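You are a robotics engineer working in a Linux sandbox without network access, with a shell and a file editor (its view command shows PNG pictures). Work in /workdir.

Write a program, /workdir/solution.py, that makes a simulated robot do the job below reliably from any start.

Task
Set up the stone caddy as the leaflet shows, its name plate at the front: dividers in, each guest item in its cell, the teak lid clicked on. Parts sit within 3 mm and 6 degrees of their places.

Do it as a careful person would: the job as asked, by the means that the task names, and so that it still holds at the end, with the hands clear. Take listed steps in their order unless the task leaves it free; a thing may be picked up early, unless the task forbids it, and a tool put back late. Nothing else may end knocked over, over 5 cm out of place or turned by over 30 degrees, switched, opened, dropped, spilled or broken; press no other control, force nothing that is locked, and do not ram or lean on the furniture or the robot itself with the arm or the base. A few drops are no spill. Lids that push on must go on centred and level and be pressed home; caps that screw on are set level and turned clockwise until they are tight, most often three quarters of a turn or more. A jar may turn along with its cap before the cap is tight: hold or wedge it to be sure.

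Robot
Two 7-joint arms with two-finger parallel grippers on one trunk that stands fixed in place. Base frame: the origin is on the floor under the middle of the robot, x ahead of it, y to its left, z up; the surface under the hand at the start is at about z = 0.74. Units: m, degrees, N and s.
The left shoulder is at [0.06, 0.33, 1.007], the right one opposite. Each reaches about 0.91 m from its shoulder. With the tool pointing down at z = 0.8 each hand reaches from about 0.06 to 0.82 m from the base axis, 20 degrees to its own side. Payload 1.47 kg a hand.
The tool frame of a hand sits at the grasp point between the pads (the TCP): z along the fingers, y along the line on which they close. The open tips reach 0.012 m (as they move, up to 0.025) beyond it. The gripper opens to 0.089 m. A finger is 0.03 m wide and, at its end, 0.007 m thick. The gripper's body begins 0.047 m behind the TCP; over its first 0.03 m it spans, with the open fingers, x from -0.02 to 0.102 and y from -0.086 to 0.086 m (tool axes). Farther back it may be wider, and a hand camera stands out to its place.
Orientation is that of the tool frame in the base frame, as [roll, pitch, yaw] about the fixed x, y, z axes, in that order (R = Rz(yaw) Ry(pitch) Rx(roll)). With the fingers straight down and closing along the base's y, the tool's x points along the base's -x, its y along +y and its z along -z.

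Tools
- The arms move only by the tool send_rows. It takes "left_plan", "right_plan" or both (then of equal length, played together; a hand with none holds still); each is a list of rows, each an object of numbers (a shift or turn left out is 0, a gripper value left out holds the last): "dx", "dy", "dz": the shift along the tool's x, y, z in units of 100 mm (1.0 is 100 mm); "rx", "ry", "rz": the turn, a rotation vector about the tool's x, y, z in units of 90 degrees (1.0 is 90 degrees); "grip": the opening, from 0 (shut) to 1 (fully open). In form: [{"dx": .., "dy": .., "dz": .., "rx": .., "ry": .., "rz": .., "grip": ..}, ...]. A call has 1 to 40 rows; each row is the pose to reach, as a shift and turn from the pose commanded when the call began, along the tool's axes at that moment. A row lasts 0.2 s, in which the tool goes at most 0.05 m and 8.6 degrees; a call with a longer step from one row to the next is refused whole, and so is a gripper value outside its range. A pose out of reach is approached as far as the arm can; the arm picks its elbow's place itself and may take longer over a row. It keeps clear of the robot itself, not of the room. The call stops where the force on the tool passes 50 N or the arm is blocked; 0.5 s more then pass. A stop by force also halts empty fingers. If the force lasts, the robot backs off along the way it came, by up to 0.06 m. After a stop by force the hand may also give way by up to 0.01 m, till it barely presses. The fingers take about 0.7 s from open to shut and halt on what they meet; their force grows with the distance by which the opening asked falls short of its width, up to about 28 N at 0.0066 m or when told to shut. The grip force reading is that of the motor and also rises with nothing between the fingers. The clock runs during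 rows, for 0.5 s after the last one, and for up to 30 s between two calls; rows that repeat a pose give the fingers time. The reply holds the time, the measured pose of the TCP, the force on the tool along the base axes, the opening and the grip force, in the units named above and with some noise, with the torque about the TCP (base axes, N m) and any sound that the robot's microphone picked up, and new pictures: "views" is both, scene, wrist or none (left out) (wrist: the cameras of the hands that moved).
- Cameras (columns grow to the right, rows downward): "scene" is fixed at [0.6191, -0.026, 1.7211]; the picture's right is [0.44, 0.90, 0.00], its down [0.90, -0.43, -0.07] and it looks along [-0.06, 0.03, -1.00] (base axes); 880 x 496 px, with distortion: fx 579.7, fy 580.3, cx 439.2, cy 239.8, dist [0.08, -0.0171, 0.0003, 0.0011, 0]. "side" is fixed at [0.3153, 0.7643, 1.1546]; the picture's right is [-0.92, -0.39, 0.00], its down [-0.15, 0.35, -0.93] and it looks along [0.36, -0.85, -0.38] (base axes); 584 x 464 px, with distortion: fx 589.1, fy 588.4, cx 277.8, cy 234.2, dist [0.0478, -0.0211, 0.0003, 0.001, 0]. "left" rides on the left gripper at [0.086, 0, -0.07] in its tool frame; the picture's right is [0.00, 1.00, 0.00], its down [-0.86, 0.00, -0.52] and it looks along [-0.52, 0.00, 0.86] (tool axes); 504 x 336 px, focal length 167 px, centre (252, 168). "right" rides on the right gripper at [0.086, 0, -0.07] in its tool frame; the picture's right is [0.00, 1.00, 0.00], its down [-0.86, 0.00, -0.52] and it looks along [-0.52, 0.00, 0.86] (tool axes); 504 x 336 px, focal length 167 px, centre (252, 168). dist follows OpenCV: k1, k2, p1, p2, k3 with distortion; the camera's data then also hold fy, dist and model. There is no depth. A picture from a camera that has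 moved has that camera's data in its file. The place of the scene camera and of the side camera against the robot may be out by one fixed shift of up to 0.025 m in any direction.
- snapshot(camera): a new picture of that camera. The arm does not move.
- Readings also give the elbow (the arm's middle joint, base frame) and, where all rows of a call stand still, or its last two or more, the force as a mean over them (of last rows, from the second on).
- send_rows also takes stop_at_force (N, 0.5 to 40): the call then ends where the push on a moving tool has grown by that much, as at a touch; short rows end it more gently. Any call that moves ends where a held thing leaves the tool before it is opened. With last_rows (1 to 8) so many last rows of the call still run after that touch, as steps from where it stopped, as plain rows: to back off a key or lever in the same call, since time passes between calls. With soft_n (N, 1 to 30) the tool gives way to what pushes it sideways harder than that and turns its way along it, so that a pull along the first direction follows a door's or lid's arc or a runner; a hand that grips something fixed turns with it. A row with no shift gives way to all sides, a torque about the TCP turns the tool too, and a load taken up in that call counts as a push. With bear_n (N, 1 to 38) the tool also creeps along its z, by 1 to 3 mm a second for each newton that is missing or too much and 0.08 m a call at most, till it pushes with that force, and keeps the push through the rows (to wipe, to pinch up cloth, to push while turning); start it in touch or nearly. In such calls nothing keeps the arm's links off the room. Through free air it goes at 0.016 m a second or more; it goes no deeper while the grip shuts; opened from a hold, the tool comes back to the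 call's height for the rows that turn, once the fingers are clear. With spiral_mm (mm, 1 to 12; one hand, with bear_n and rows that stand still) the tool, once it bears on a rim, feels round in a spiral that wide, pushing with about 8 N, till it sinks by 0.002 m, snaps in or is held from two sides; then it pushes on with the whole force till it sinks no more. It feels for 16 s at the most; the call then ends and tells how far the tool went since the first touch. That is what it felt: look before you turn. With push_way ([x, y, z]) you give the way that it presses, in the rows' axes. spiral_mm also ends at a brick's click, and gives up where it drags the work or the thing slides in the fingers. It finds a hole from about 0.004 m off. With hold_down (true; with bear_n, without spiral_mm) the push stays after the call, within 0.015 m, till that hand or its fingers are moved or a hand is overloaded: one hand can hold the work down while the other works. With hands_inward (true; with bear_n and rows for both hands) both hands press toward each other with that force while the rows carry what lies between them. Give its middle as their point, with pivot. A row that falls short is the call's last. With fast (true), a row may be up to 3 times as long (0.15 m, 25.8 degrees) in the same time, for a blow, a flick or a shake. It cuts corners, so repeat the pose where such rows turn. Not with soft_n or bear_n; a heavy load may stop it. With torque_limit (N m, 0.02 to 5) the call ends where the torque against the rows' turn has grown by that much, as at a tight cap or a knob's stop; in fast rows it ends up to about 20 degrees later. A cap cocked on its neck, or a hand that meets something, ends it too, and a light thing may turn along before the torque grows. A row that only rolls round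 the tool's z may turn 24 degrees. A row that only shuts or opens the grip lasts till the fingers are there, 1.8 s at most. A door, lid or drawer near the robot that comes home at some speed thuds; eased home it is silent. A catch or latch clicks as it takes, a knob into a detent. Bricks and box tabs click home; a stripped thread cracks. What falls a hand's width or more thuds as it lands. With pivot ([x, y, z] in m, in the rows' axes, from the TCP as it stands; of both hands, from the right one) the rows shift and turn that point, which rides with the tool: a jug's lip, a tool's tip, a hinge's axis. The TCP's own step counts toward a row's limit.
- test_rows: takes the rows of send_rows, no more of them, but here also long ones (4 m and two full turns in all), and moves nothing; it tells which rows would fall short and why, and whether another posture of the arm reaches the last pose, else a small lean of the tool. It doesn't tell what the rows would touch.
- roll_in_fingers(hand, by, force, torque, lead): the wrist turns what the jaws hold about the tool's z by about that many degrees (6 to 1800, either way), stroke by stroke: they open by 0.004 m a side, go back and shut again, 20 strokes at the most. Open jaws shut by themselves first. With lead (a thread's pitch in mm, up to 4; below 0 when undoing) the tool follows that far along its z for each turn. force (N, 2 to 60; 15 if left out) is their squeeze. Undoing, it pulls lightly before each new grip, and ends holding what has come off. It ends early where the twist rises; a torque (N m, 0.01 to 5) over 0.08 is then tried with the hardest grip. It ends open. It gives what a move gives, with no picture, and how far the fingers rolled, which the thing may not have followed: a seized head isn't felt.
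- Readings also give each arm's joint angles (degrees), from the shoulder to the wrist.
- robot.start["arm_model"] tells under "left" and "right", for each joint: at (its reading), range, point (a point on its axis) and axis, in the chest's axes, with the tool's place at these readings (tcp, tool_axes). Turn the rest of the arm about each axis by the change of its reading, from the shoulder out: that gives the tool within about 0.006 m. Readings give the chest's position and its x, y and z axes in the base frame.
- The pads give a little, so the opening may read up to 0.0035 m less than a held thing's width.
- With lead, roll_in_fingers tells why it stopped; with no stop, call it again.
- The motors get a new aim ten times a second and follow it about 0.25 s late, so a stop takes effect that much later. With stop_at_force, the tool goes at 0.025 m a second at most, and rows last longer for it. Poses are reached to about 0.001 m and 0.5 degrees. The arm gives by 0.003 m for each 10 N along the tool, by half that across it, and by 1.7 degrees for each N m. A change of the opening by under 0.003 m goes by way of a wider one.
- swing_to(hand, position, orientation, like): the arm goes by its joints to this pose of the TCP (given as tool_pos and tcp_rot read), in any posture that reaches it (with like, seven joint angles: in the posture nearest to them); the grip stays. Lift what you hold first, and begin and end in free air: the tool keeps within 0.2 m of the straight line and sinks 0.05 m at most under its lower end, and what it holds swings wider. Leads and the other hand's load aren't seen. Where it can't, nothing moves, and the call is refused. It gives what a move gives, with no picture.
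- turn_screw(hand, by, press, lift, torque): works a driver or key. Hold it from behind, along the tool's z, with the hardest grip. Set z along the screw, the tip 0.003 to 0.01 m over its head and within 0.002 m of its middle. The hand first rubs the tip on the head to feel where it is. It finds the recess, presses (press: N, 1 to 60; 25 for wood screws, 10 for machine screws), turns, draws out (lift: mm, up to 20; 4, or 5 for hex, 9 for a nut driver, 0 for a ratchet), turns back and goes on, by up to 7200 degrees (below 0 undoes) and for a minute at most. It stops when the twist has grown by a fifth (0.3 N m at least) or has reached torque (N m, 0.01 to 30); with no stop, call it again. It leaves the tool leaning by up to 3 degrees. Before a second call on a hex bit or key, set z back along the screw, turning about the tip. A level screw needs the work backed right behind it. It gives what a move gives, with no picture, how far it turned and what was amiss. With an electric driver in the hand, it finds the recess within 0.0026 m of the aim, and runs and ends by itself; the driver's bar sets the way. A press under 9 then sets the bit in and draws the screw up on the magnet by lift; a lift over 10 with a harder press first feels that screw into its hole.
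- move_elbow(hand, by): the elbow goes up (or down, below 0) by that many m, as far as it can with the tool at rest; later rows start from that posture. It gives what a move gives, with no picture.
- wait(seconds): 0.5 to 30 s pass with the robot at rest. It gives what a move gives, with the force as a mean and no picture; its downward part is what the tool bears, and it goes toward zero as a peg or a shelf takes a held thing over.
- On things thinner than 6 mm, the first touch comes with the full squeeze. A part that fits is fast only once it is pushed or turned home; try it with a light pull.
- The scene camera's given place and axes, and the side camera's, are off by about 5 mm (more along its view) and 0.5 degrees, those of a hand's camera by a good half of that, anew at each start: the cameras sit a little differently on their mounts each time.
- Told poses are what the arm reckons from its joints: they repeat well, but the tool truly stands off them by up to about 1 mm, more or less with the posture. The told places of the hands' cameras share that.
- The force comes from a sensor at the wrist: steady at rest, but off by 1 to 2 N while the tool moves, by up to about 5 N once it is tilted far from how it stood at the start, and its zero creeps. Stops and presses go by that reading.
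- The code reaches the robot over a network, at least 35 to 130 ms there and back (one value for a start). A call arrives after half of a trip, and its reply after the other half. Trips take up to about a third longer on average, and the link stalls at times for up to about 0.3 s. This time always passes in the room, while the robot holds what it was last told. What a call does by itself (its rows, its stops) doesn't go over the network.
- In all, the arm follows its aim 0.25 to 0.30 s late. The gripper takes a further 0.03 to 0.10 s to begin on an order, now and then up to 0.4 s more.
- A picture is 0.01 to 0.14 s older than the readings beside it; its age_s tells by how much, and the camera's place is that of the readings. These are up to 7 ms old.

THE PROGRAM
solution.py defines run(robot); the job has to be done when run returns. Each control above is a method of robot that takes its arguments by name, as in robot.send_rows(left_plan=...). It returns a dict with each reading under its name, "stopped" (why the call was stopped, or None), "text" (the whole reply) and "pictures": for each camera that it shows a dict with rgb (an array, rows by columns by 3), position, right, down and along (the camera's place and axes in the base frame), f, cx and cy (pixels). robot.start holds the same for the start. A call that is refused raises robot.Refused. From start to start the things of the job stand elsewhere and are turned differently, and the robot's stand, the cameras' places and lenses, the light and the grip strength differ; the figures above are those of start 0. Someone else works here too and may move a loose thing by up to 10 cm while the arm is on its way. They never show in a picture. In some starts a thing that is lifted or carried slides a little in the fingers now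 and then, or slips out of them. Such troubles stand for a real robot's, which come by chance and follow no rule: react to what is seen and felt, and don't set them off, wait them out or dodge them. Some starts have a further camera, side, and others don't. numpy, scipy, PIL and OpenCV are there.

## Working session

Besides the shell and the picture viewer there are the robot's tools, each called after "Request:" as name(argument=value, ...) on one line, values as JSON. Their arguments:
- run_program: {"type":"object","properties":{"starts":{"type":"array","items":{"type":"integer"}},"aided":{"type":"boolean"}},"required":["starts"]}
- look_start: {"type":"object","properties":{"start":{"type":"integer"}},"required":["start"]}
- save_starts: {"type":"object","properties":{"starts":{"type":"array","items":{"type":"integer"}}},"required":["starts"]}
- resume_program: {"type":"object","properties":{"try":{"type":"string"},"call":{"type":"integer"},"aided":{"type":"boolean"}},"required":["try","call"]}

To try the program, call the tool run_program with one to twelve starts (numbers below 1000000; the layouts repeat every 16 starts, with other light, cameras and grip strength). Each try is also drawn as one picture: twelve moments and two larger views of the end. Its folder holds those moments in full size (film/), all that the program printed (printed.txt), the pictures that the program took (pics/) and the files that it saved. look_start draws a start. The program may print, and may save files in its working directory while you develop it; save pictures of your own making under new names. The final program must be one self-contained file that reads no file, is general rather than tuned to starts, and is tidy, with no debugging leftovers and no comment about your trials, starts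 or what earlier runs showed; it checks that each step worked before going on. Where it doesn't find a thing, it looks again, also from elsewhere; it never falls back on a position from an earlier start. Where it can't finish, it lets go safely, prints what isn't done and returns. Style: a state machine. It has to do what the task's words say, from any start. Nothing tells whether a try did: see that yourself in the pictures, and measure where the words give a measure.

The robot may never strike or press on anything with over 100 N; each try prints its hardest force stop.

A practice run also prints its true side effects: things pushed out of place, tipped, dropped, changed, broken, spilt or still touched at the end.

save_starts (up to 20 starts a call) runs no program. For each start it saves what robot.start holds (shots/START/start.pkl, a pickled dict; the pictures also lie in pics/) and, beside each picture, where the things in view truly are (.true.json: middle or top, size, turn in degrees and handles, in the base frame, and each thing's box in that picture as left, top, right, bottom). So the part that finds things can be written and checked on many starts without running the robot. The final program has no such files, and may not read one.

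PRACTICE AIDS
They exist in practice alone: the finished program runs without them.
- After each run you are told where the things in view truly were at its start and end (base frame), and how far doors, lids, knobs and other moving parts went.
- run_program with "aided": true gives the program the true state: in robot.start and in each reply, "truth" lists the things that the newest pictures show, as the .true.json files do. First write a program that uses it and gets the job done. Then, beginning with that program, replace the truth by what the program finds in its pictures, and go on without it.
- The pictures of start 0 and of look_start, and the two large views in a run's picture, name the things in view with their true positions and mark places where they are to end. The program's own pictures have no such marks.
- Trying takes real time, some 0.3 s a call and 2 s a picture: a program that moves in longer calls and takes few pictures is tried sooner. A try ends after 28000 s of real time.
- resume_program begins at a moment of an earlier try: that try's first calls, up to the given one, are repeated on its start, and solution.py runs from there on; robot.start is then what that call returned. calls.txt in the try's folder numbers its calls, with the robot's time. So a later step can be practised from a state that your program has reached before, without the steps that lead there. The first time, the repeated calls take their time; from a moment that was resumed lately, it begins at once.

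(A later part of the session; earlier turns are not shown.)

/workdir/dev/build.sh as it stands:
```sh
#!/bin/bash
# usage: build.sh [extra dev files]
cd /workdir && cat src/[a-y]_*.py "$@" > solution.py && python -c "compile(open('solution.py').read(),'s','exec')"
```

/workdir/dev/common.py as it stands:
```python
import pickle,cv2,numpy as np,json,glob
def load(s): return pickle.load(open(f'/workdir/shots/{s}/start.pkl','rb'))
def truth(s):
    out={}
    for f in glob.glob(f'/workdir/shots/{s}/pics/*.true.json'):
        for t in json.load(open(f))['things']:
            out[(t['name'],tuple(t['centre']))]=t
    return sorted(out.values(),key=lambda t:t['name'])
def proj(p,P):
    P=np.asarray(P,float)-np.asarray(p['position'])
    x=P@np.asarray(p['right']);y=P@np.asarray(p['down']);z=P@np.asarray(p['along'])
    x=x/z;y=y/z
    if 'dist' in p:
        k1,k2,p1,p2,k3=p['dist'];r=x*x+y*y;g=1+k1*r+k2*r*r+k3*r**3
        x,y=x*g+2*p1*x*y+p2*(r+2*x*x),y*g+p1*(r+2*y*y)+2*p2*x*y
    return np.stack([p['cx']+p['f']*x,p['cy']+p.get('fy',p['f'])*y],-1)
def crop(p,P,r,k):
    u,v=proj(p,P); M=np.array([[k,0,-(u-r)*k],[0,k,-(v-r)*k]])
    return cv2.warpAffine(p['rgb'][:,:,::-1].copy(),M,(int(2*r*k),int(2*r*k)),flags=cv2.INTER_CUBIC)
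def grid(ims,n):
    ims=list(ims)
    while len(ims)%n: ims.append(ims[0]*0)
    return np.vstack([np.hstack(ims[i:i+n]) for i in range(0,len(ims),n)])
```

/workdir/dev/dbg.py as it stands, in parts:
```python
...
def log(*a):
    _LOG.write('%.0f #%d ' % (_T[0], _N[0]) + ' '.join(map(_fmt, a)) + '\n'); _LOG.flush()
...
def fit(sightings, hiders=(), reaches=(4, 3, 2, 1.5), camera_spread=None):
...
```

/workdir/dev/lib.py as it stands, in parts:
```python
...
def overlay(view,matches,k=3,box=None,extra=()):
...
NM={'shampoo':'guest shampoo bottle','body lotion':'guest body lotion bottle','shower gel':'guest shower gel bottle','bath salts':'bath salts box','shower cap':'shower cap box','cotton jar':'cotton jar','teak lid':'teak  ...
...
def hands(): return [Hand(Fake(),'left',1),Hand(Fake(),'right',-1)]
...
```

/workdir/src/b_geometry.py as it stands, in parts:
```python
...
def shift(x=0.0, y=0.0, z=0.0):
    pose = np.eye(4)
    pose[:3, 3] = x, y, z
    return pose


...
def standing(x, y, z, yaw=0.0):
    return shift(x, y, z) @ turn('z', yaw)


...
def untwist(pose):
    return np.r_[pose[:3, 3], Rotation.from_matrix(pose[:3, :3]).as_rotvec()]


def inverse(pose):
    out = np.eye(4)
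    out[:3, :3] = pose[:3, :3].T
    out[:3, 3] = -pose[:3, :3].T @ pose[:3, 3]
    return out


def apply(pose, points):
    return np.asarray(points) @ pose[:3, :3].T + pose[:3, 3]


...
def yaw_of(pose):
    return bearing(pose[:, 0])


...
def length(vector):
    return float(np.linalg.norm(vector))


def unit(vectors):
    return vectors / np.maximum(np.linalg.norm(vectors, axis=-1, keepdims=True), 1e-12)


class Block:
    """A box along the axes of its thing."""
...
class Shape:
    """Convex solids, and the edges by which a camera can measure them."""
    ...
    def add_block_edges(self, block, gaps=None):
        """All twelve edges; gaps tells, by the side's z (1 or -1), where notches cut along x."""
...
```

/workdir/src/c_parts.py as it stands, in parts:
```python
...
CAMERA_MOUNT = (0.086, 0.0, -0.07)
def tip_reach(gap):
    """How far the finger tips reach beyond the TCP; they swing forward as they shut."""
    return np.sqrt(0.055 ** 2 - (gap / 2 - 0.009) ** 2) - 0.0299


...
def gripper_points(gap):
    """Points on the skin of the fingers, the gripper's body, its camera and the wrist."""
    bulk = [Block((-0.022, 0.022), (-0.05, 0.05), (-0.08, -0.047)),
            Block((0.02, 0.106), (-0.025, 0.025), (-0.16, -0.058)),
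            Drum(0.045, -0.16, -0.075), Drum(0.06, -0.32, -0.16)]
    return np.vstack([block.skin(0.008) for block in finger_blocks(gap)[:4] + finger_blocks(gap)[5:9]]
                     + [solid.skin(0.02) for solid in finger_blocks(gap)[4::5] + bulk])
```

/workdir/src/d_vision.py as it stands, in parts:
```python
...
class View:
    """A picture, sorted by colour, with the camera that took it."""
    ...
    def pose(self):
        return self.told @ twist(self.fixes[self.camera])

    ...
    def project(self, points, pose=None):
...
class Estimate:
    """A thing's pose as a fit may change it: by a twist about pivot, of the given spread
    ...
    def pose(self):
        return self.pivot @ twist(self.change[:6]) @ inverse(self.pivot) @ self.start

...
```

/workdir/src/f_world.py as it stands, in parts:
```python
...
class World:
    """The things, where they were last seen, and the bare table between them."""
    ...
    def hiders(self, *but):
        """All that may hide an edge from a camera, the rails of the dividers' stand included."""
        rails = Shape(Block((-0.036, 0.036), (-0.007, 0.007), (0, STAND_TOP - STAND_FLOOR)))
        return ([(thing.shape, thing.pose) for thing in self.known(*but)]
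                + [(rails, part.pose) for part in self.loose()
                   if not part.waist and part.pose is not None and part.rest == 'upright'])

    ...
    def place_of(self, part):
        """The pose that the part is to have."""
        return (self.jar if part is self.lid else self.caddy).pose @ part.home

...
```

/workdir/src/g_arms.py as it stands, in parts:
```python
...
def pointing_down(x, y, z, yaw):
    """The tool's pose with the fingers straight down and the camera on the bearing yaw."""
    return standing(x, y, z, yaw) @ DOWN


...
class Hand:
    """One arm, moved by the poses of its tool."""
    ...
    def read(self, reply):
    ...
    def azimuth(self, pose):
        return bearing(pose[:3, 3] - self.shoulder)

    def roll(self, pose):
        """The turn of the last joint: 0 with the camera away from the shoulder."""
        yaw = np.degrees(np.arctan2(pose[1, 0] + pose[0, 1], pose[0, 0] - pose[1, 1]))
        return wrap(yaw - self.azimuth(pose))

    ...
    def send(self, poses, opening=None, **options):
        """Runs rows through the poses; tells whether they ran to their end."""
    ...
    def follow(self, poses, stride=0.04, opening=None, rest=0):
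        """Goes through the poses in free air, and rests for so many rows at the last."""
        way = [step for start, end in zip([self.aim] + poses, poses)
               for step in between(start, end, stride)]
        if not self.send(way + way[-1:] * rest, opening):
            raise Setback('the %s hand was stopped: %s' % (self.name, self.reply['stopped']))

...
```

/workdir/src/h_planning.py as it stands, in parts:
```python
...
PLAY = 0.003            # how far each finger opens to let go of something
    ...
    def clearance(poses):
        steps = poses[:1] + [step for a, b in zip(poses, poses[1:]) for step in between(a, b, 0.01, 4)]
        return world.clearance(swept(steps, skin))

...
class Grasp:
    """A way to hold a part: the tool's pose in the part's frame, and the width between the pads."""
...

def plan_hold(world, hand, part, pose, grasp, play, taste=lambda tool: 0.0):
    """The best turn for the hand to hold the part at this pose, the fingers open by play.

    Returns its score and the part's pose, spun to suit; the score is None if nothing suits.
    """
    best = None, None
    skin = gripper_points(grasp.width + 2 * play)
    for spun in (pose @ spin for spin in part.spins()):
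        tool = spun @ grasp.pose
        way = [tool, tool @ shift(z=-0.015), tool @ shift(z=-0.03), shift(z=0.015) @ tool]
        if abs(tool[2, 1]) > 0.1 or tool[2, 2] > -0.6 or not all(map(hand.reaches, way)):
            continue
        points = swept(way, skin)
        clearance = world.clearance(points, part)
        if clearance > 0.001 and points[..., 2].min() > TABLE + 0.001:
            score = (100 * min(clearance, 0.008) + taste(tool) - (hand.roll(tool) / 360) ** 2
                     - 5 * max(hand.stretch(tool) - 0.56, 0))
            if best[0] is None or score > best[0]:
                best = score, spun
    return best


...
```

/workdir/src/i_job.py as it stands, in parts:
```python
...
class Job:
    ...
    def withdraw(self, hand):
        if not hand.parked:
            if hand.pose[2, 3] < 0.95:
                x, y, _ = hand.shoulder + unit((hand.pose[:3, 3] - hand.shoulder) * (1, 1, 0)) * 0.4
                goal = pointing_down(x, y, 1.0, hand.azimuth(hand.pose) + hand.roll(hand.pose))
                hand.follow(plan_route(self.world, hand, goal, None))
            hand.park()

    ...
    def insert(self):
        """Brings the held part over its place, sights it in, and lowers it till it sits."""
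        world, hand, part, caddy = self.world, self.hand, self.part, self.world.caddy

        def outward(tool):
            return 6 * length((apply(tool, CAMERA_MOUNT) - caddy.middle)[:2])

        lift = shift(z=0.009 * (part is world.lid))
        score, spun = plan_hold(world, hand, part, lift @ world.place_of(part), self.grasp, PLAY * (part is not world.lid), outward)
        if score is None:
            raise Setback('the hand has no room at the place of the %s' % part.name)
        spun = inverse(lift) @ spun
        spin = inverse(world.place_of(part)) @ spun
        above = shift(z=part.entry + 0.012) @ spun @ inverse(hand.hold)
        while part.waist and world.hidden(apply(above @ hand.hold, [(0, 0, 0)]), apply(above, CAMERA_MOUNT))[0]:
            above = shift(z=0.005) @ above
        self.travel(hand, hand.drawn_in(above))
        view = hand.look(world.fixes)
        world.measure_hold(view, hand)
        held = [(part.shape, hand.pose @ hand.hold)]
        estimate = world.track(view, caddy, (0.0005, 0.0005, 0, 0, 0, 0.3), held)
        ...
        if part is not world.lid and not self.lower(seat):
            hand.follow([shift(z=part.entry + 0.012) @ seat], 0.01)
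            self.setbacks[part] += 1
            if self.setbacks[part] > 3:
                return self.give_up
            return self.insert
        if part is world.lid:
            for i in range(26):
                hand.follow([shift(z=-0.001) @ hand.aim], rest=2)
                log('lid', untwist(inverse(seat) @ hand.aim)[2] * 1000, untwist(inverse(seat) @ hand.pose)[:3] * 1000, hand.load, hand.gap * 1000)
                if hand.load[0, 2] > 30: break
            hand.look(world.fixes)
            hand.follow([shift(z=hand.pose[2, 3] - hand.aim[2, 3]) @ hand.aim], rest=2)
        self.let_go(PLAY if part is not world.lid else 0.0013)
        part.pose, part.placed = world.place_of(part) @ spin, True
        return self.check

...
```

```bash
cd /workdir; cat runs/017_start0/printed.txt; grep -v "> choose\|> survey\|'taken'" runs/017_start0/log.txt | cut -c1-200 | sed -n '/insert teak lid/,$p'
```

```text
Setback: the left hand was stopped: None
Setback: it found no way there; nothing moved
Setback: it found no way there; nothing moved
Setback: it found no way there; nothing moved
Setback: it found no way there; nothing moved
Setback: it found no way there; nothing moved
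Setback: it found no way there; nothing moved
Not done: teak lid
735 #60 > pick_to_insert teak lid left
745 #63 refine teak lid merit 0.86 share 0.76 87 climb [0.00 1.00] moved [0.67 1.00] 0.00 at [520.30 -47.47]
751 #66 refine teak lid merit 0.88 share 0.89 176 climb [0.00 0.00] moved [0.30 0.31] 0.00 at [520.61 -47.16]
758 #71 > insert teak lid left
765 #74   true-hold [0.18 -0.43 0.03] tilt 0
765 #74 hold teak lid [-0.37 0.06 -0.37] [-0.01 -1.21 -0.00] 49 55
765 #74 track caddy [-0.05 0.62 -0.00] [-0.00 0.00 0.54] 170 176
765 #74 track cotton jar [-0.50 0.30 -0.00] [0.00 0.00 -0.00] 41 59
770 #77 lid -9.00 [0.14 0.28 -9.40] [-0.04 0.47 0.45 -0.07 0.03 -0.01] 35.70
771 #78 lid -8.00 [0.19 0.33 -8.00] [0.05 0.42 0.40 -0.05 0.05 -0.02] 35.70
773 #79 lid -7.00 [0.06 0.14 -7.60] [0.45 0.40 1.76 0.00 0.06 -0.02] 35.70
774 #80 lid -6.00 [0.27 -0.20 -7.50] [-0.27 0.57 4.34 0.07 0.06 0.00] 35.70
775 #81 lid -5.00 [0.45 -0.68 -7.80] [-0.66 0.56 4.89 0.07 0.05 -0.01] 35.70
776 #82 lid -4.00 [0.89 -1.23 -7.59] [-1.30 0.50 6.55 0.07 0.04 0.01] 35.70
778 #83 lid -3.00 [0.82 -0.92 -7.59] [-1.03 0.48 8.27 0.12 0.04 0.01] 35.70
779 #84 lid -2.00 [1.23 -1.60 -7.58] [-2.26 0.26 10.43 0.20 0.06 0.01] 35.70
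780 #85 lid -1.00 [1.52 -1.89 -7.57] [-2.12 0.10 11.98 0.24 0.11 0.03] 35.70
781 #86 lid 0.00 [1.44 -1.95 -7.57] [-3.47 0.08 14.10 0.29 0.12 0.05] 35.70
782 #87 lid 1.00 [1.57 -2.56 -7.27] [-4.22 0.16 16.22 0.30 0.11 0.05] 35.70
784 #88 lid 2.00 [1.87 -3.44 -7.46] [-4.94 0.48 17.91 0.26 0.14 0.04] 35.70
785 #89 lid 3.00 [1.95 -3.39 -7.46] [-4.52 -0.31 19.53 0.31 0.15 0.09] 35.70
786 #90   EXC Setback('the left hand was stopped: None')
790 #92   EXC Refused('it found no way there; nothing moved')
790 #93   EXC Refused('it found no way there; nothing moved')
790 #94   EXC Refused('it found no way there; nothing moved')
790 #95   EXC Refused('it found no way there; nothing moved')
790 #96   EXC Refused('it found no way there; nothing moved')
790 #97   EXC Refused('it found no way there; nothing moved')
790 #97 > give_up teak lid left
790 #97 cpu 4.76
```

```bash
cd /workdir && ls runs/017_start0/film runs/017_start0/pics | tr '\n' ' '; tail -12 runs/017_start0/calls.txt; python - <<'E'
import cv2,numpy as np,glob
f=lambda n,k=-1:cv2.imread(sorted(glob.glob('runs/017_start0/fits/%03d_*.jpg'%n),key=lambda s:int(s[:-4].split('_')[-1]))[k])
ims=[f(74,0),f(74,-1)]
import pickle
d=pickle.load(open('runs/017_start0/views/074.pkl','rb'))
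big=cv2.resize(d['picture']['rgb'][100:240,152:352,::-1],None,fx=6,fy=6,interpolation=cv2.INTER_CUBIC)
cv2.imwrite('pics/m1.png',np.vstack([np.hstack(ims[:2]),big]))
E
```

```text
runs/017_start0/film: 00_607s.png 01_607s.png 02_609s.png 03_609s.png 04_642s.png 05_676s.png 06_676s.png 07_713s.png 08_735s.png 09_735s.png 10_774s.png 11_791s.png  runs/017_start0/pics: 340_scene.json 340_scene.png 343_scene.json 343_scene.png 346_right.json 346_right.png 349_right.json 349_right.png 357_right.json 357_right.png 371_right.json 371_right.png 375_scene.json 375_scene.png 378_right.json 378_right.png 381_right.json 381_right.png 389_right.json 389_right.png 400_right.json 400_right.png 403_scene.json 403_scene.png 406_left.json 406_left.png 409_left.json 409_left.png 417_left.json 417_left.png 374 773.8 s send_rows
375 775.1 s send_rows
376 776.3 s send_rows
377 777.6 s send_rows
378 778.8 s send_rows
379 780.0 s send_rows
380 781.3 s send_rows
381 782.5 s send_rows
382 783.8 s send_rows
383 785.0 s send_rows
384 786.3 s send_rows
385 790.2 s send_rows
```

View /workdir/pics/m1.png

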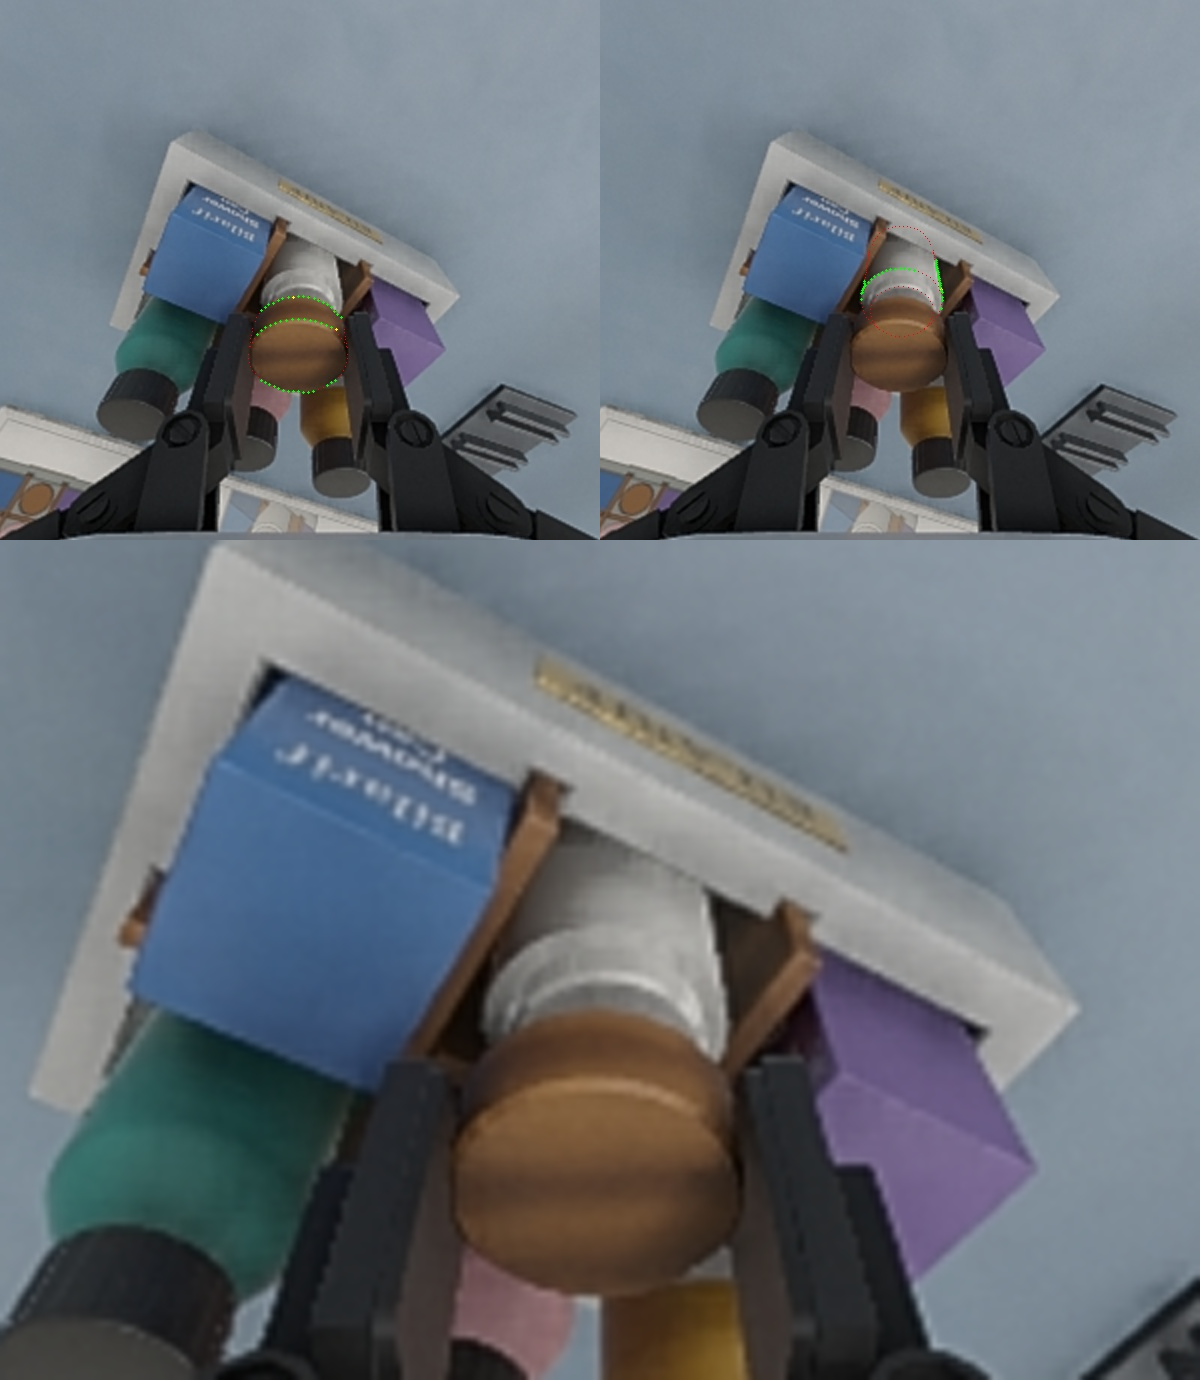

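```bash
cd /workdir && python - <<'E'
p='src/i_job.py'; s=open(p).read()
s=s.replace("lift = shift(z=0.009 * (part is world.lid))\n        score, spun = plan_hold(world, hand, part, lift @ world.place_of(part), self.grasp, PLAY * (part is not world.lid), outward)","score, spun = plan_hold(world, hand, part, world.place_of(part), self.grasp, PLAY if part is not world.lid else -0.003, outward)")
s=s.replace("        spun = inverse(lift) @ spun\n","")
s=s.replace("""                hand.follow([shift(z=-0.001) @ hand.aim], rest=2)
                log('lid', untwist(inverse(seat) @ hand.aim)[2] * 1000,""","""                aim = shift(z=-0.001) @ hand.aim
                hand.send([aim] * 3); hand.aim = aim
                log('lid', untwist(inverse(seat) @ hand.aim)[2] * 1000,""")
s=s.replace("""            if hand.pose[2, 3] < 0.95:
                x, y, _ = hand.shoulder + unit((hand.pose[:3, 3] - hand.shoulder) * (1, 1, 0)) * 0.4
                goal = pointing_down(x, y, 1.0, hand.azimuth(hand.pose) + hand.roll(hand.pose))
""","""            roll = hand.roll(hand.pose)
            if hand.pose[2, 3] < 0.95 or abs(roll) > 120:
                x, y, _ = hand.shoulder + unit((hand.pose[:3, 3] - hand.shoulder) * (1, 1, 0)) * 0.4
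                goal = pointing_down(x, y, 1.0, hand.azimuth(hand.pose) + np.clip(roll, -110, 110))
""")
open(p,'w').write(s)
E
cp runs/017_start0/views/state060.pkl dev/resume.pkl; dev/build.sh dev/dbg.py
```

```text
(no output)
```

Request:
resume_program(try="017_start0", call=354, aided=true)

```text
start 0: the program ran to its end; ended at 766 s after 23 calls; force stops 0; side effects: hk cotton lid is still touched; picture: runs/018_start0/film.png
truly, at the start (base frame, m): stone caddy middle [0.625, 0.125, 0.76], turned -39.0 degrees; long divider middle [0.543, 0.318, 0.766], turned -86.0 degrees; short divider middle [0.587, 0.321, 0.766], turned -86.0 degrees; short divider middle [0.632, 0.325, 0.766], turned -86.0 degrees; guest shampoo bottle middle [0.452, 0.104, 0.786], turned -179.0 degrees; guest body lotion bottle middle [0.439, -0.028, 0.786], turned -90.0 degrees; guest shower gel bottle middle [0.673, -0.151, 0.786], turned 167.0 degrees; bath salts box middle [0.778, -0.168, 0.769], turned -146.0 degrees; shower cap box middle [0.627, -0.283, 0.769], turned 92.0 degrees; cotton jar middle [0.595, -0.037, 0.766], turned -38.0 degrees; teak lid middle [0.521, -0.047, 0.747], turned 37.0 degrees; divider stand middle [0.587, 0.321, 0.748], turned -86.0 degrees
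truly, at the end (base frame, m): stone caddy middle [0.523, 0.08, 0.76], turned -89.0 degrees; long divider middle [0.523, 0.08, 0.774], turned -89.0 degrees; short divider middle [0.523, 0.103, 0.774], turned 1.0 degrees; short divider middle [0.524, 0.058, 0.774], turned 1.0 degrees; guest shampoo bottle middle [0.544, 0.125, 0.8], turned -118.0 degrees; guest body lotion bottle middle [0.546, 0.08, 0.8], turned -74.0 degrees; guest shower gel bottle middle [0.547, 0.037, 0.8], turned 93.0 degrees; bath salts box middle [0.501, 0.125, 0.783], turned -180.0 degrees; shower cap box middle [0.56, -0.111, 0.769], turned -171.0 degrees; cotton jar middle [0.499, 0.08, 0.78], turned 113.0 degrees; teak lid middle [0.27, 0.41, 0.978], turned -173.0 degrees; divider stand middle [0.587, 0.321, 0.748], turned -85.0 degrees
Setback: the hand has no room at the place of the teak lid
Setback: the teak lid is not to be seen
Setback: the teak lid is not to be seen
Setback: the teak lid is not to be seen
Setback: the teak lid is not to be seen
Setback: the teak lid is not to be seen
Setback: the teak lid is not to be seen
Not done: teak lid
```

```bash
cd /workdir; cat runs/018_start0/printed.txt; grep -v "> choose\|> survey\|'taken'" runs/018_start0/log.txt | cut -c1-200 | sed -n '/insert teak lid/,$p'
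```

```text
Setback: the hand has no room at the place of the teak lid
Setback: the teak lid is not to be seen
Setback: the teak lid is not to be seen
Setback: the teak lid is not to be seen
Setback: the teak lid is not to be seen
Setback: the teak lid is not to be seen
Setback: the teak lid is not to be seen
Not done: teak lid
732 #3 > pick_to_insert teak lid left
742 #6 refine teak lid merit 0.84 share 0.85 87 climb [0.00 1.00] moved [1.42 1.81] 0.00 at [521.05 -46.67]
749 #9 refine teak lid merit 0.84 share 0.79 176 climb [0.00 0.00] moved [-0.38 -0.06] 0.00 at [520.67 -46.73]
756 #14 > insert teak lid left
756 #14   EXC Setback('the hand has no room at the place of the teak lid')
764 #18   EXC Setback('the teak lid is not to be seen')
764 #19   EXC Setback('the teak lid is not to be seen')
764 #20   EXC Setback('the teak lid is not to be seen')
764 #21   EXC Setback('the teak lid is not to be seen')
764 #22   EXC Setback('the teak lid is not to be seen')
764 #23   EXC Setback('the teak lid is not to be seen')
764 #23 > give_up teak lid left
764 #23 cpu 2.66
```

```bash
cd /workdir && python - <<'E'
p='src/h_planning.py'; s=open(p).read()
s=s.replace("def plan_hold(world, hand, part, pose, grasp, play, taste=lambda tool: 0.0):","def plan_hold(world, hand, part, pose, grasp, play, least=0.001, taste=lambda tool: 0.0):")
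s=s.replace("if clearance > 0.001 and","if clearance > least and")
open(p,'w').write(s)
p='src/i_job.py'; s=open(p).read()
s=s.replace("self.grasp, PLAY if part is not world.lid else -0.003, outward)","self.grasp, PLAY, -0.004, outward)")
open(p,'w').write(s)
E
cat >> dev/lib.py <<'E'
def loadview(path):
    d=pickle.load(open(path,'rb')); w=World(); w.fixes.update({c:f.copy() for c,f in d['state']['fixes'].items()})
    for t in [w.leaflet,w.caddy]+w.parts: t.pose,t.rest,t.placed=d['state']['things'][t.name]
    w.room+=1
    return w,View(d['camera'],d['picture'],w.fixes,d['tool'],d['gap']),d
E
python - <<'E'
import sys; sys.path.insert(0,'/workdir/dev')
from lib import *
w,v,d=loadview('/workdir/runs/017_start0/views/074.pkl')
for h in hands():
    g=Grasp(*w.lid.head)
    sc,sp=plan_hold(w,h,w.lid,w.place_of(w.lid),g,PLAY,-0.004,lambda tool:6*length((apply(tool,CAMERA_MOUNT)-w.caddy.middle)[:2]))
    print(h.name,sc,yaw_of(sp@g.pose),yaw_of(w.caddy.pose),h.roll(sp@g.pose),w.clearance(apply(sp@g.pose,gripper_points(.036))))
E
cp runs/015_start0/views/state294.pkl dev/resume.pkl; dev/build.sh dev/dbg.py
```

```text
left 0.25327292117030764 -179.4820348221491 -89.48203482214907 -149.9258932329019 0.0007385868614902431
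right 0.2806322501015266 -179.4820348221491 -89.48203482214907 137.59362060865146 0.0007385868614902431
```

Request:
resume_program(try="015_start0", call=294, aided=true)

```text
start 0: the program ran to its end; ended at 860 s after 130 calls; force stops 0; side effects: none; picture: runs/019_start0/film.png
truly, at the start (base frame, m): stone caddy middle [0.625, 0.125, 0.76], turned -39.0 degrees; long divider middle [0.543, 0.318, 0.766], turned -86.0 degrees; short divider middle [0.587, 0.321, 0.766], turned -86.0 degrees; short divider middle [0.632, 0.325, 0.766], turned -86.0 degrees; guest shampoo bottle middle [0.452, 0.104, 0.786], turned -179.0 degrees; guest body lotion bottle middle [0.439, -0.028, 0.786], turned -90.0 degrees; guest shower gel bottle middle [0.673, -0.151, 0.786], turned 167.0 degrees; bath salts box middle [0.778, -0.168, 0.769], turned -146.0 degrees; shower cap box middle [0.627, -0.283, 0.769], turned 92.0 degrees; cotton jar middle [0.595, -0.037, 0.766], turned -38.0 degrees; teak lid middle [0.521, -0.047, 0.747], turned 37.0 degrees; divider stand middle [0.587, 0.321, 0.748], turned -86.0 degrees
truly, at the end (base frame, m): stone caddy middle [0.524, 0.08, 0.76], turned -89.0 degrees; long divider middle [0.524, 0.08, 0.774], turned -89.0 degrees; short divider middle [0.523, 0.103, 0.774], turned 1.0 degrees; short divider middle [0.524, 0.058, 0.774], turned 1.0 degrees; guest shampoo bottle middle [0.544, 0.125, 0.8], turned -118.0 degrees; guest body lotion bottle middle [0.546, 0.08, 0.8], turned -74.0 degrees; guest shower gel bottle middle [0.547, 0.037, 0.8], turned 93.0 degrees; bath salts box middle [0.501, 0.126, 0.783], turned -179.0 degrees; shower cap box middle [0.502, 0.034, 0.783], turned -89.0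 degrees; cotton jar middle [0.502, 0.078, 0.78], turned 104.0 degrees; teak lid middle [0.502, 0.078, 0.807], turned -82.0 degrees; divider stand middle [0.587, 0.321, 0.748], turned -85.0 degrees
Setback: the right hand was stopped: stopped in row 20 (right hand): the held thing left the tool; the commanded pose is now the measured one
Setback: the left hand was stopped: None
Setback: no hand can take the teak lid
Setback: no hand can take the teak lid
Setback: no hand can take the teak lid
Setback: no hand can take the teak lid
Setback: no hand can take the teak lid
Setback: no hand can take the teak lid
Not done: teak lid
```

```bash
cd /workdir; cat runs/019_start0/printed.txt; grep -v "> choose\|> survey\|'taken'" runs/019_start0/log.txt | cut -c1-250
```

```text
Setback: the right hand was stopped: stopped in row 20 (right hand): the held thing left the tool; the commanded pose is now the measured one
Setback: the left hand was stopped: None
Setback: no hand can take the teak lid
Setback: no hand can take the teak lid
Setback: no hand can take the teak lid
Setback: no hand can take the teak lid
Setback: no hand can take the teak lid
Setback: no hand can take the teak lid
Not done: teak lid
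609 #3 > pick_to_insert shower cap right
619 #6 refine shower cap merit 0.95 share 0.94 195 climb [-0.00 -0.00] moved [-0.55 0.14] -0.02 at [626.40 -283.35]
625 #9 refine shower cap merit 0.89 share 0.97 343 climb [0.00 0.00] moved [0.11 0.47] -0.06 at [626.51 -282.88]
632 #14 > insert shower cap right
637 #15   ! send_rows stopped in row 20 (right hand): the held thing left the tool; the commanded pose is now the measured one {'heard': 'thud'}
637 #15   EXC Setback('the right hand was stopped: stopped in row 20 (right hand): the held thing left the tool; the commanded pose is now the measured one')
643 #18 > pick_to_insert shower cap right
652 #21   true-hold [1.63 -0.76 44.95] tilt 0
652 #21 refine shower cap merit 0.85 share 0.72 195 climb [0.00 -0.00] moved [-1.06 0.90] -1.49 at [588.46 -183.90]
658 #24   true-hold [1.38 1.25 21.95] tilt 0
658 #24 refine shower cap merit 0.88 share 0.77 343 climb [0.00 0.00] moved [1.52 -0.33] -0.36 at [589.98 -184.23]
665 #29 > insert shower cap right
674 #32   true-hold [0.11 -0.23 0.78] tilt 0
674 #32 hold shower cap [-3.23 -0.10 6.21] [0.00 -3.08 0.02] 66 98
674 #32 track caddy [0.26 -0.23 -0.00] [-0.00 -0.00 0.03] 151 156
688 #38 lower shower cap at [1.40 0.19 -19.48] [0.11 -0.08 -0.20]
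689 #39    press [1.30 0.19 -19.39] [0.01 -0.37 -2.56] [0.04 0.04 -0.01]
692 #41 lower shower cap at [-0.29 1.18 -17.97] [0.12 -0.18 -0.30]
693 #42    press [-0.41 0.68 -17.48] [-2.07 0.24 -0.98] [0.00 -0.11 -0.03]
698 #44 lower shower cap at [-1.95 1.57 3.57] [-0.18 0.23 -0.30]
700 #46 > check shower cap right
702 #48 track shower cap [0.62 1.14 -0.71] [-0.88 -2.20 -0.36] 90 95
702 #48 track shower cap [-0.50 1.57 -0.00] [-0.00 -0.00 -0.15] 92 95
711 #51 > pick_to_insert cotton jar right
720 #54 refine cotton jar merit 0.94 share 0.86 152 climb [0.00 2.00] moved [0.90 1.00] 0.00 at [595.28 -36.27]
727 #57 refine cotton jar merit 0.96 share 0.81 302 climb [0.00 0.00] moved [0.27 -0.33] 0.00 at [595.54 -36.60]
733 #62 > insert cotton jar right
743 #65   true-hold [-0.50 0.48 2.64] tilt 0
743 #65 hold cotton jar [-1.67 -0.04 2.19] [0.00 -1.81 -0.00] 75 90
743 #65 track caddy [-0.20 -0.07 -0.00] [-0.00 -0.00 0.13] 154 155
754 #69 lower cotton jar at [-0.20 0.37 -2.92] [-0.10 -0.01 0.11]
755 #70    press [-0.20 0.47 -2.82] [0.57 0.03 -2.39] [0.10 -0.06 0.01]
757 #72 > check cotton jar right
759 #74 track cotton jar [-0.62 0.27 1.28] [0.17 -0.72 0.00] 120 139
759 #74 track cotton jar [-0.20 0.24 0.00] [0.00 -0.00 0.00] 118 139
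767 #77 > pick_to_insert teak lid left
777 #80 refine teak lid merit 0.85 share 0.79 87 climb [1.00 1.00] moved [1.57 1.64] 0.00 at [521.20 -46.83]
784 #83 refine teak lid merit 0.88 share 0.89 176 climb [0.00 0.00] moved [-0.24 -0.27] 0.00 at [520.96 -47.10]
790 #88 > insert teak lid left
798 #91   true-hold [0.43 -0.19 -0.44] tilt 0
798 #91 hold teak lid [-0.27 0.06 -0.22] [-0.00 -1.38 0.00] 47 54
798 #91 track caddy [-0.42 0.65 -0.00] [-0.00 -0.00 0.35] 149 149
798 #91 track cotton jar [-0.43 0.12 -0.00] [0.00 -0.00 -0.00] 57 84
802 #93 lid -9.00 [0.10 0.01 -8.99] [0.00 0.27 0.42 -0.07 0.01 -0.01] 35.70
803 #94 lid -8.00 [0.07 0.01 -7.69] [0.02 0.20 0.48 -0.04 0.03 -0.02] 35.70
804 #95 lid -7.00 [0.15 0.01 -6.99] [0.07 0.24 0.43 -0.08 0.02 -0.02] 35.70
806 #96 lid -6.00 [0.22 0.01 -5.89] [-0.05 0.22 0.30 -0.07 0.02 -0.03] 35.70
807 #97 lid -5.00 [-0.10 0.11 -4.89] [0.00 0.21 0.31 -0.05 0.02 -0.02] 35.70
808 #98 lid -4.00 [0.07 0.31 -3.89] [0.03 0.43 0.44 -0.09 0.04 -0.01] 35.70
809 #99 lid -3.00 [0.05 0.11 -2.69] [0.19 0.37 0.43 -0.05 0.06 -0.02] 35.70
811 #100 lid -2.00 [0.13 -0.19 -1.79] [0.23 0.31 0.42 -0.03 0.03 -0.01] 35.70
812 #101 lid -1.00 [0.01 0.31 -1.19] [0.19 0.26 0.90 -0.03 0.01 -0.01] 35.70
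813 #102 lid 0.00 [-0.10 0.21 -0.99] [0.03 0.43 2.31 -0.03 -0.03 -0.01] 35.70
814 #103 lid 1.00 [-0.30 0.00 -0.80] [-0.28 0.68 4.67 -0.06 0.00 -0.01] 35.70
816 #104 lid 2.00 [-0.40 -0.10 -0.80] [-0.18 0.59 4.80 -0.06 -0.01 -0.01] 35.70
817 #105 lid 3.00 [-0.30 -0.20 -0.70] [0.08 0.65 6.42 -0.04 0.01 -0.02] 35.70
818 #106 lid 4.00 [-0.30 -0.60 -0.30] [-0.20 1.02 8.34 -0.03 0.02 -0.02] 35.70
819 #107   ! send_rows None {'heard': 'snap'}
819 #107 lid 5.00 [-0.41 -0.70 0.30] [-0.50 0.25 8.96 0.08 0.01 0.01] 35.70
821 #108 lid 6.00 [-0.41 -0.80 0.40] [-0.93 1.67 10.64 0.08 0.03 -0.01] 35.70
822 #109 lid 7.00 [-0.51 -0.80 0.40] [-1.96 1.14 12.57 0.12 0.06 0.01] 35.70
823 #110 lid 8.00 [-0.71 -0.90 0.39] [-2.55 1.79 14.60 0.15 0.06 0.01] 35.70
824 #111 lid 9.00 [-0.71 -1.00 0.49] [-1.69 1.38 15.98 0.14 0.05 0.01] 35.70
826 #112 lid 10.00 [-0.81 -1.10 0.49] [-2.16 2.02 18.06 0.19 0.08 0.00] 35.70
827 #113 lid 11.00 [-1.11 -1.11 0.58] [-2.73 2.73 20.21 0.22 0.10 0.00] 35.70
828 #114 lid 12.00 [-1.31 -1.31 0.58] [-3.38 3.47 22.43 0.23 0.09 0.00] 35.70
829 #115 lid 13.00 [-1.80 -1.92 0.57] [-3.86 4.16 24.50 0.23 0.13 0.01] 35.70
831 #116 lid 14.00 [-1.80 -2.12 0.67] [-2.83 3.72 25.74 0.33 0.12 0.00] 35.70
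832 #117 lid 15.00 [-1.99 -2.42 0.66] [-3.60 4.45 27.81 0.30 0.10 0.04] 35.70
833 #118 lid 16.00 [-1.99 -2.62 0.56] [-4.30 4.94 29.85 0.39 0.12 0.08] 35.70
834 #119   true-hold [0.72 -0.01 -0.11] tilt 0
839 #122   EXC Setback('the left hand was stopped: None')
848 #125 > pick_to_shift teak lid left
848 #125   EXC Setback('no hand can take the teak lid')
848 #126 > pick_to_shift teak lid left
848 #126   EXC Setback('no hand can take the teak lid')
848 #127 > pick_to_shift teak lid left
848 #127   EXC Setback('no hand can take the teak lid')
848 #128 > pick_to_shift teak lid left
848 #128   EXC Setback('no hand can take the teak lid')
848 #129 > pick_to_shift teak lid left
848 #129   EXC Setback('no hand can take the teak lid')
848 #130 > pick_to_shift teak lid left
848 #130   EXC Setback('no hand can take the teak lid')
848 #130 > give_up teak lid left
848 #130 cpu 20.90
```

```bash
cd /workdir && cat > dev/t8.py <<'E'
import sys; sys.path.insert(0,'dev')
from lib import *
ims=[]
for r,ns in (('015',(60,87,114,141,174,199,236,280,308)),('016',(17,46)),('019',(32,65,91))):
  for n in ns:
    w,v,d=loadview('runs/%s_start0/views/%03d.pkl'%(r,n))
    name,hold=d['state']['held'][v.camera]; part=[p for p in w.parts if p.name==name][0]
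    pinch=shift(z=tip_reach(v.gap)-0.006)
    mid=apply(v.tool@hold,part.shape.middle)
    t=min([t for t in d['truth'] if t['name']==NM[name]],key=lambda t:length(mid-t['centre']))
    print(r,n,name,'true',np.round((t['centre']-mid)@v.tool[:3,:3]*1000,1),t['tilt'],end=' | ')
    for sunk in (0,.004,.008):
        e=Estimate(part.shape,part.colours,shift(z=sunk)@hold,(0.0005,0.0003,0.003,0.2,0 if part.waist else 4,0.2),pinch,True)
        m=fit([(v,[e])],w.hiders(part),(4,3,2,1.5))
        print(e.matched,e.sought,np.round((apply(e.pose,part.shape.middle)-apply(hold,part.shape.middle))*1000,1)[[0,2]],round(np.degrees(e.change[4]),1),end=' | ')
        if (r,n)==('019',32): ims.append(overlay(v,m,4)[520:1040,780:1240])
    print()
cv2.imwrite('pics/m1.png',np.hstack(ims))
E
python dev/t8.py
```

```text
015 60 long divider true [ 0.  -0.5  0.5] 0 | 74 77 [ 0.1 -1.1] 0.0 | 75 79 [-0.2  1.3] 0.6 | 75 79 [-0.3  2.7] 0.8 | 
015 87 first short divider true [-0.1  0.3  3.4] 3 | 81 84 [-0.1  2.6] -3.0 | 82 84 [-0.5  4.8] -2.8 | 83 86 [-0.9  7. ] -2.6 | 
015 114 second short divider true [-0.4 -0.2  3.4] 4 | 80 82 [-0.4  0.8] -3.0 | 82 82 [-0.8  2.8] -2.9 | 83 84 [-1.2  5. ] -2.8 | 
015 141 shampoo true [-0.1  0.7 -0.4] 1 | 108 111 [ 0.1 -0.7] 0.0 | 108 111 [ 0.  -0.6] 0.0 | 72 119 [-0.   4.9] -0.0 | 
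015 174 body lotion true [ 0.  -0.3  0.6] 0 | 111 114 [-0.1 -0.4] -0.0 | 111 114 [-0.2 -0.3] -0.0 | 79 122 [-0.1  4.7] -0.0 | 
015 199 shower gel true [-0.7  0.7 -0.1] 0 | 101 114 [-0.1 -1.1] 0.0 | 66 120 [-0.   3.3] -0.0 | 63 124 [0.1 8.5] -0.0 | 
015 236 shower gel true [-0.5  0.1  5.5] 0 | 114 121 [-0.   4.1] 0.0 | 114 121 [-0.1  4.3] 0.0 | 112 121 [-0.2  4.4] -0.0 | 
015 280 bath salts true [ 0.3 -0.  -0.2] 1 | 59 64 [-0.1 -0.1] 0.0 | 59 64 [-0.2  0. ] -0.0 | 35 65 [-0.1  8.4] -0.0 | 
015 308 shower cap true [0.1 0.2 3.7] 1 | 36 68 [-0.3  2.3] 0.0 | 40 68 [-0.5  2.4] 0.0 | 12 69 [-0.  10.7] -0.0 | 
016 17 shower cap true [ 0.5 -0.2  3.9] 0 | 44 92 [-0.4  2.4] 0.0 | 47 93 [-0.6  2.6] 0.0 | 33 102 [-0.4 10.6] -0.0 | 
016 46 cotton jar true [0.4 0.5 1.5] 0 | 68 90 [-0.1  0.2] -0.0 | 68 90 [-0.2  0.3] -0.0 | 41 107 [0.1 8.5] 0.0 | 
019 32 shower cap true [ 0.1 -0.2  0.8] 0 | 51 90 [-0.1  0.3] -0.0 | 23 92 [-0.3  1.3] -0.0 | 18 99 [-0.2  7.3] -0.0 | 
019 65 cotton jar true [-0.5  0.5  2.6] 0 | 65 89 [-0.1  0.8] -0.0 | 65 89 [-0.2  0.9] -0.0 | 44 104 [0.  8.4] -0.0 | 
019 91 teak lid true [ 0.4 -0.2 -0.4] 0 | 46 54 [ 0.  -0.4] -0.0 | 46 54 [-0.1 -0.3] -0.0 | 7 62 [0.1 9.6] -0.0 | 
```

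View /workdir/pics/m1.png

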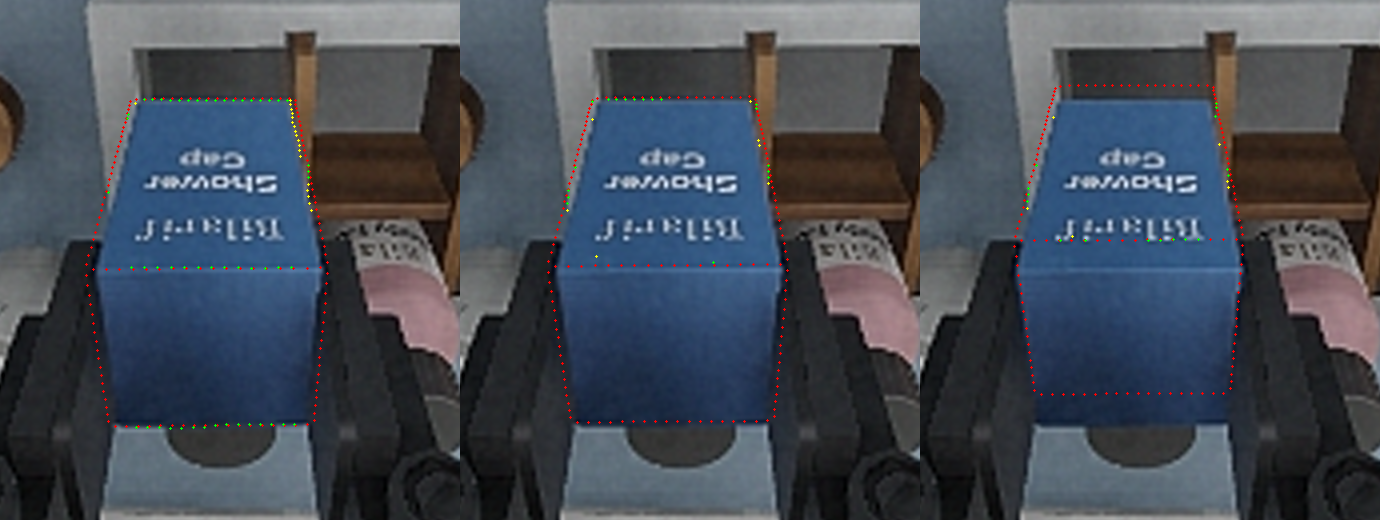

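```bash
cd /workdir && cat > dev/t10.py <<'E'
import sys; sys.path.insert(0,'dev')
from lib import *
from scipy.optimize import minimize
def carton(a,b,h):
    block=Block((-a/2,a/2),(-b/2,b/2),(0,h)); return Shape(block).add_block_edges(block)
for r,ns,name in (('015',(250,253),'bath salts'),('015',(269,272),'bath salts'),('015',(297,300),'shower cap'),('019',(21,24),'shower cap'),('019',(6,9),'shower cap')):
    L=[loadview('runs/%s_start0/views/%03d.pkl'%(r,n)) for n in ns]
    w=L[-1][0]; V=[l[1] for l in L]; part=[p for p in w.parts if p.name==name][0]
    e=Estimate(part.shape,part.colours,part.pose,(.004,.004,.0003,0,0,4))
    m=fit([(v,[e]) for v in V],w.hiders(part),(4,3,2,2))
    def res(p):
        out=[]
        for v,_,pts,pix,nrm,ol in m:
            q=pts*np.array([p[0]/37,p[1]/37,p[2]/58]); P=e.pose@standing(p[3]/1e3,p[4]/1e3,0,p[5])
            out.append(((v.project(apply(P,q))-pix)*nrm).sum(1))
        return np.concatenate(out)
    from scipy.optimize import least_squares
    s=least_squares(res,[37,37,58,0,0,0],loss='cauchy',f_scale=.3)
    print(name,np.round(s.x,2),np.std(res(s.x)).round(2),'swell',e.change[6].round(2),'yaw',round(yaw_of(e.pose)),[t['yaw'] for t in L[0][2]['truth'] if t['name']==NM[name]])
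for r,n in (('015',308),('016',17),('019',32),('015',280),('016',46),('019',91)): print(r,n,pickle.load(open('runs/%s_start0/views/%03d.pkl'%(r,n),'rb'))['gap'])
E
python dev/t10.py; python - <<'E'
import json,glob
S=set()
for f in glob.glob('/workdir/shots/*/pics/*scene*.true.json'):
    for t in json.load(open(f))['things']: S.add((t['name'],tuple(t['size'])))
for s in sorted(S): print(s)
E
```

```text
bath salts [36.43 36.16 58.75  0.11 -0.25 -0.09] 0.29 swell -0.22 yaw 34 [-146.0]
bath salts [36.19 36.69 58.64  0.19  0.11 -0.26] 0.32 swell -0.12 yaw 0 [180.0]
shower cap [36.23 36.66 58.43  0.21  0.12 -0.3 ] 0.35 swell -0.2 yaw 3 [92.0]
shower cap [36.62 35.14 58.39  0.19 -0.08 -0.06] 0.47 swell -0.8 yaw 58 [148.0]
shower cap [36.2  36.6  58.38  0.2   0.1  -0.29] 0.29 swell -0.25 yaw 3 [92.0]
015 308 0.0348
016 17 0.0348
019 32 0.0345
015 280 0.0368
016 46 0.0287
019 91 0.0357
('bath salts box', (0.037, 0.037, 0.058))
('cotton jar', (0.036, 0.036, 0.053))
('divider stand', (0.08, 0.13, 0.017))
('guest body lotion bottle', (0.036, 0.036, 0.092))
('guest shampoo bottle', (0.036, 0.036, 0.092))
('guest shower gel bottle', (0.036, 0.036, 0.092))
('long divider', (0.137, 0.005, 0.04))
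('short divider', (0.092, 0.005, 0.04))
('shower cap box', (0.037, 0.037, 0.058))
('stone caddy', (0.154, 0.109, 0.04))
('teak lid', (0.036, 0.036, 0.014))
```

```bash
cd /workdir && cat > dev/e8.py <<'E'

_grip0 = Hand.grip
def _grip(self, opening):
    if opening: return _grip0(self, opening)
    for w in (35.6, 34.6, 33.6, 32.6, 31.6, 30.6, 0):
        for o in (44, w, 44, 35.6):
            _grip0(self, o / 1000)
            self.read(self.robot.wait(seconds=0.5))
            if o != 44: log('asked', o, 'gap', self.gap * 1000, 'force', self.reply[self.name + '_grip_force'], self.reply['text'][-150:] if o == 0 else '')
    raise SystemExit
Hand.grip = _grip
_run1 = run
def run(robot):
    try: _run1(robot)
    except SystemExit: pass
E
dev/build.sh dev/dbg.py dev/e8.py
```

```text
(no output)
```

Request:
resume_program(try="015_start0", call=294, aided=true)

```text
start 0: the program ran to its end; ended at 693 s after 68 calls; force stops 0; side effects: none; picture: runs/020_start0/film.png
truly, at the start (base frame, m): stone caddy middle [0.625, 0.125, 0.76], turned -39.0 degrees; long divider middle [0.543, 0.318, 0.766], turned -86.0 degrees; short divider middle [0.587, 0.321, 0.766], turned -86.0 degrees; short divider middle [0.632, 0.325, 0.766], turned -86.0 degrees; guest shampoo bottle middle [0.452, 0.104, 0.786], turned -179.0 degrees; guest body lotion bottle middle [0.439, -0.028, 0.786], turned -90.0 degrees; guest shower gel bottle middle [0.673, -0.151, 0.786], turned 167.0 degrees; bath salts box middle [0.778, -0.168, 0.769], turned -146.0 degrees; shower cap box middle [0.627, -0.283, 0.769], turned 92.0 degrees; cotton jar middle [0.595, -0.037, 0.766], turned -38.0 degrees; teak lid middle [0.521, -0.047, 0.747], turned 37.0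 degrees; divider stand middle [0.587, 0.321, 0.748], turned -86.0 degrees
truly, at the end (base frame, m): stone caddy middle [0.523, 0.08, 0.76], turned -89.0 degrees; long divider middle [0.523, 0.08, 0.774], turned -89.0 degrees; short divider middle [0.523, 0.103, 0.774], turned 1.0 degrees; short divider middle [0.524, 0.058, 0.774], turned 1.0 degrees; guest shampoo bottle middle [0.544, 0.125, 0.8], turned -118.0 degrees; guest body lotion bottle middle [0.546, 0.08, 0.8], turned -74.0 degrees; guest shower gel bottle middle [0.547, 0.037, 0.8], turned 93.0 degrees; bath salts box middle [0.501, 0.125, 0.783], turned -180.0 degrees; shower cap box middle [0.627, -0.283, 0.769], turned 92.0 degrees; cotton jar middle [0.595, -0.037, 0.766], turned -38.0 degrees; teak lid middle [0.521, -0.047, 0.747], turned 37.0 degrees; soap box middle [0.955, -0.46, 0.757], turned -96.0 degrees; divider stand middle [0.587, 0.321, 0.748], turned -85.0 degrees
```

```bash
cd /workdir; cat runs/020_start0/printed.txt; grep -v "> choose\|> survey\|'taken'" runs/020_start0/log.txt | cut -c1-250
```

```text
609 #3 > pick_to_insert shower cap right
619 #6 refine shower cap merit 0.94 share 0.95 195 climb [-0.00 -0.00] moved [-0.48 0.24] 0.11 at [626.47 -283.25]
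625 #9 refine shower cap merit 0.83 share 0.96 343 climb [0.00 0.00] moved [-0.03 0.22] -0.12 at [626.44 -283.03]
634 #16 asked 35.60 gap 36.80 force 3.20 
638 #20 asked 35.60 gap 36.80 force 3.30 
642 #24 asked 34.60 gap 36.80 force 5.10 
647 #28 asked 35.60 gap 36.80 force 3.30 
651 #32 asked 33.60 gap 36.50 force 10.90 
656 #36 asked 35.60 gap 36.80 force 3.50 
661 #40 asked 32.60 gap 36.50 force 12.70 
665 #44 asked 35.60 gap 36.80 force 4.00 
670 #48 asked 31.60 gap 36.50 force 16.40 
674 #52 asked 35.60 gap 36.80 force 2.90 
679 #56 asked 30.60 gap 36.50 force 16.60 
684 #60 asked 35.60 gap 36.80 force 3.00 
688 #64 asked 0 gap 33.90 force 28.10 -1.5]
right_elbow: [0.2499, -0.2989, 1.2339]
chest position: [-0.0001, -0.0001, 1.007]
chest axes: [[1.0, 0.0, 0.0], [0.0, 1.0, 0.0], [0.0, 0.0, 1.0]]
693 #68 asked 35.60 gap 36.00 force 0.10 
```

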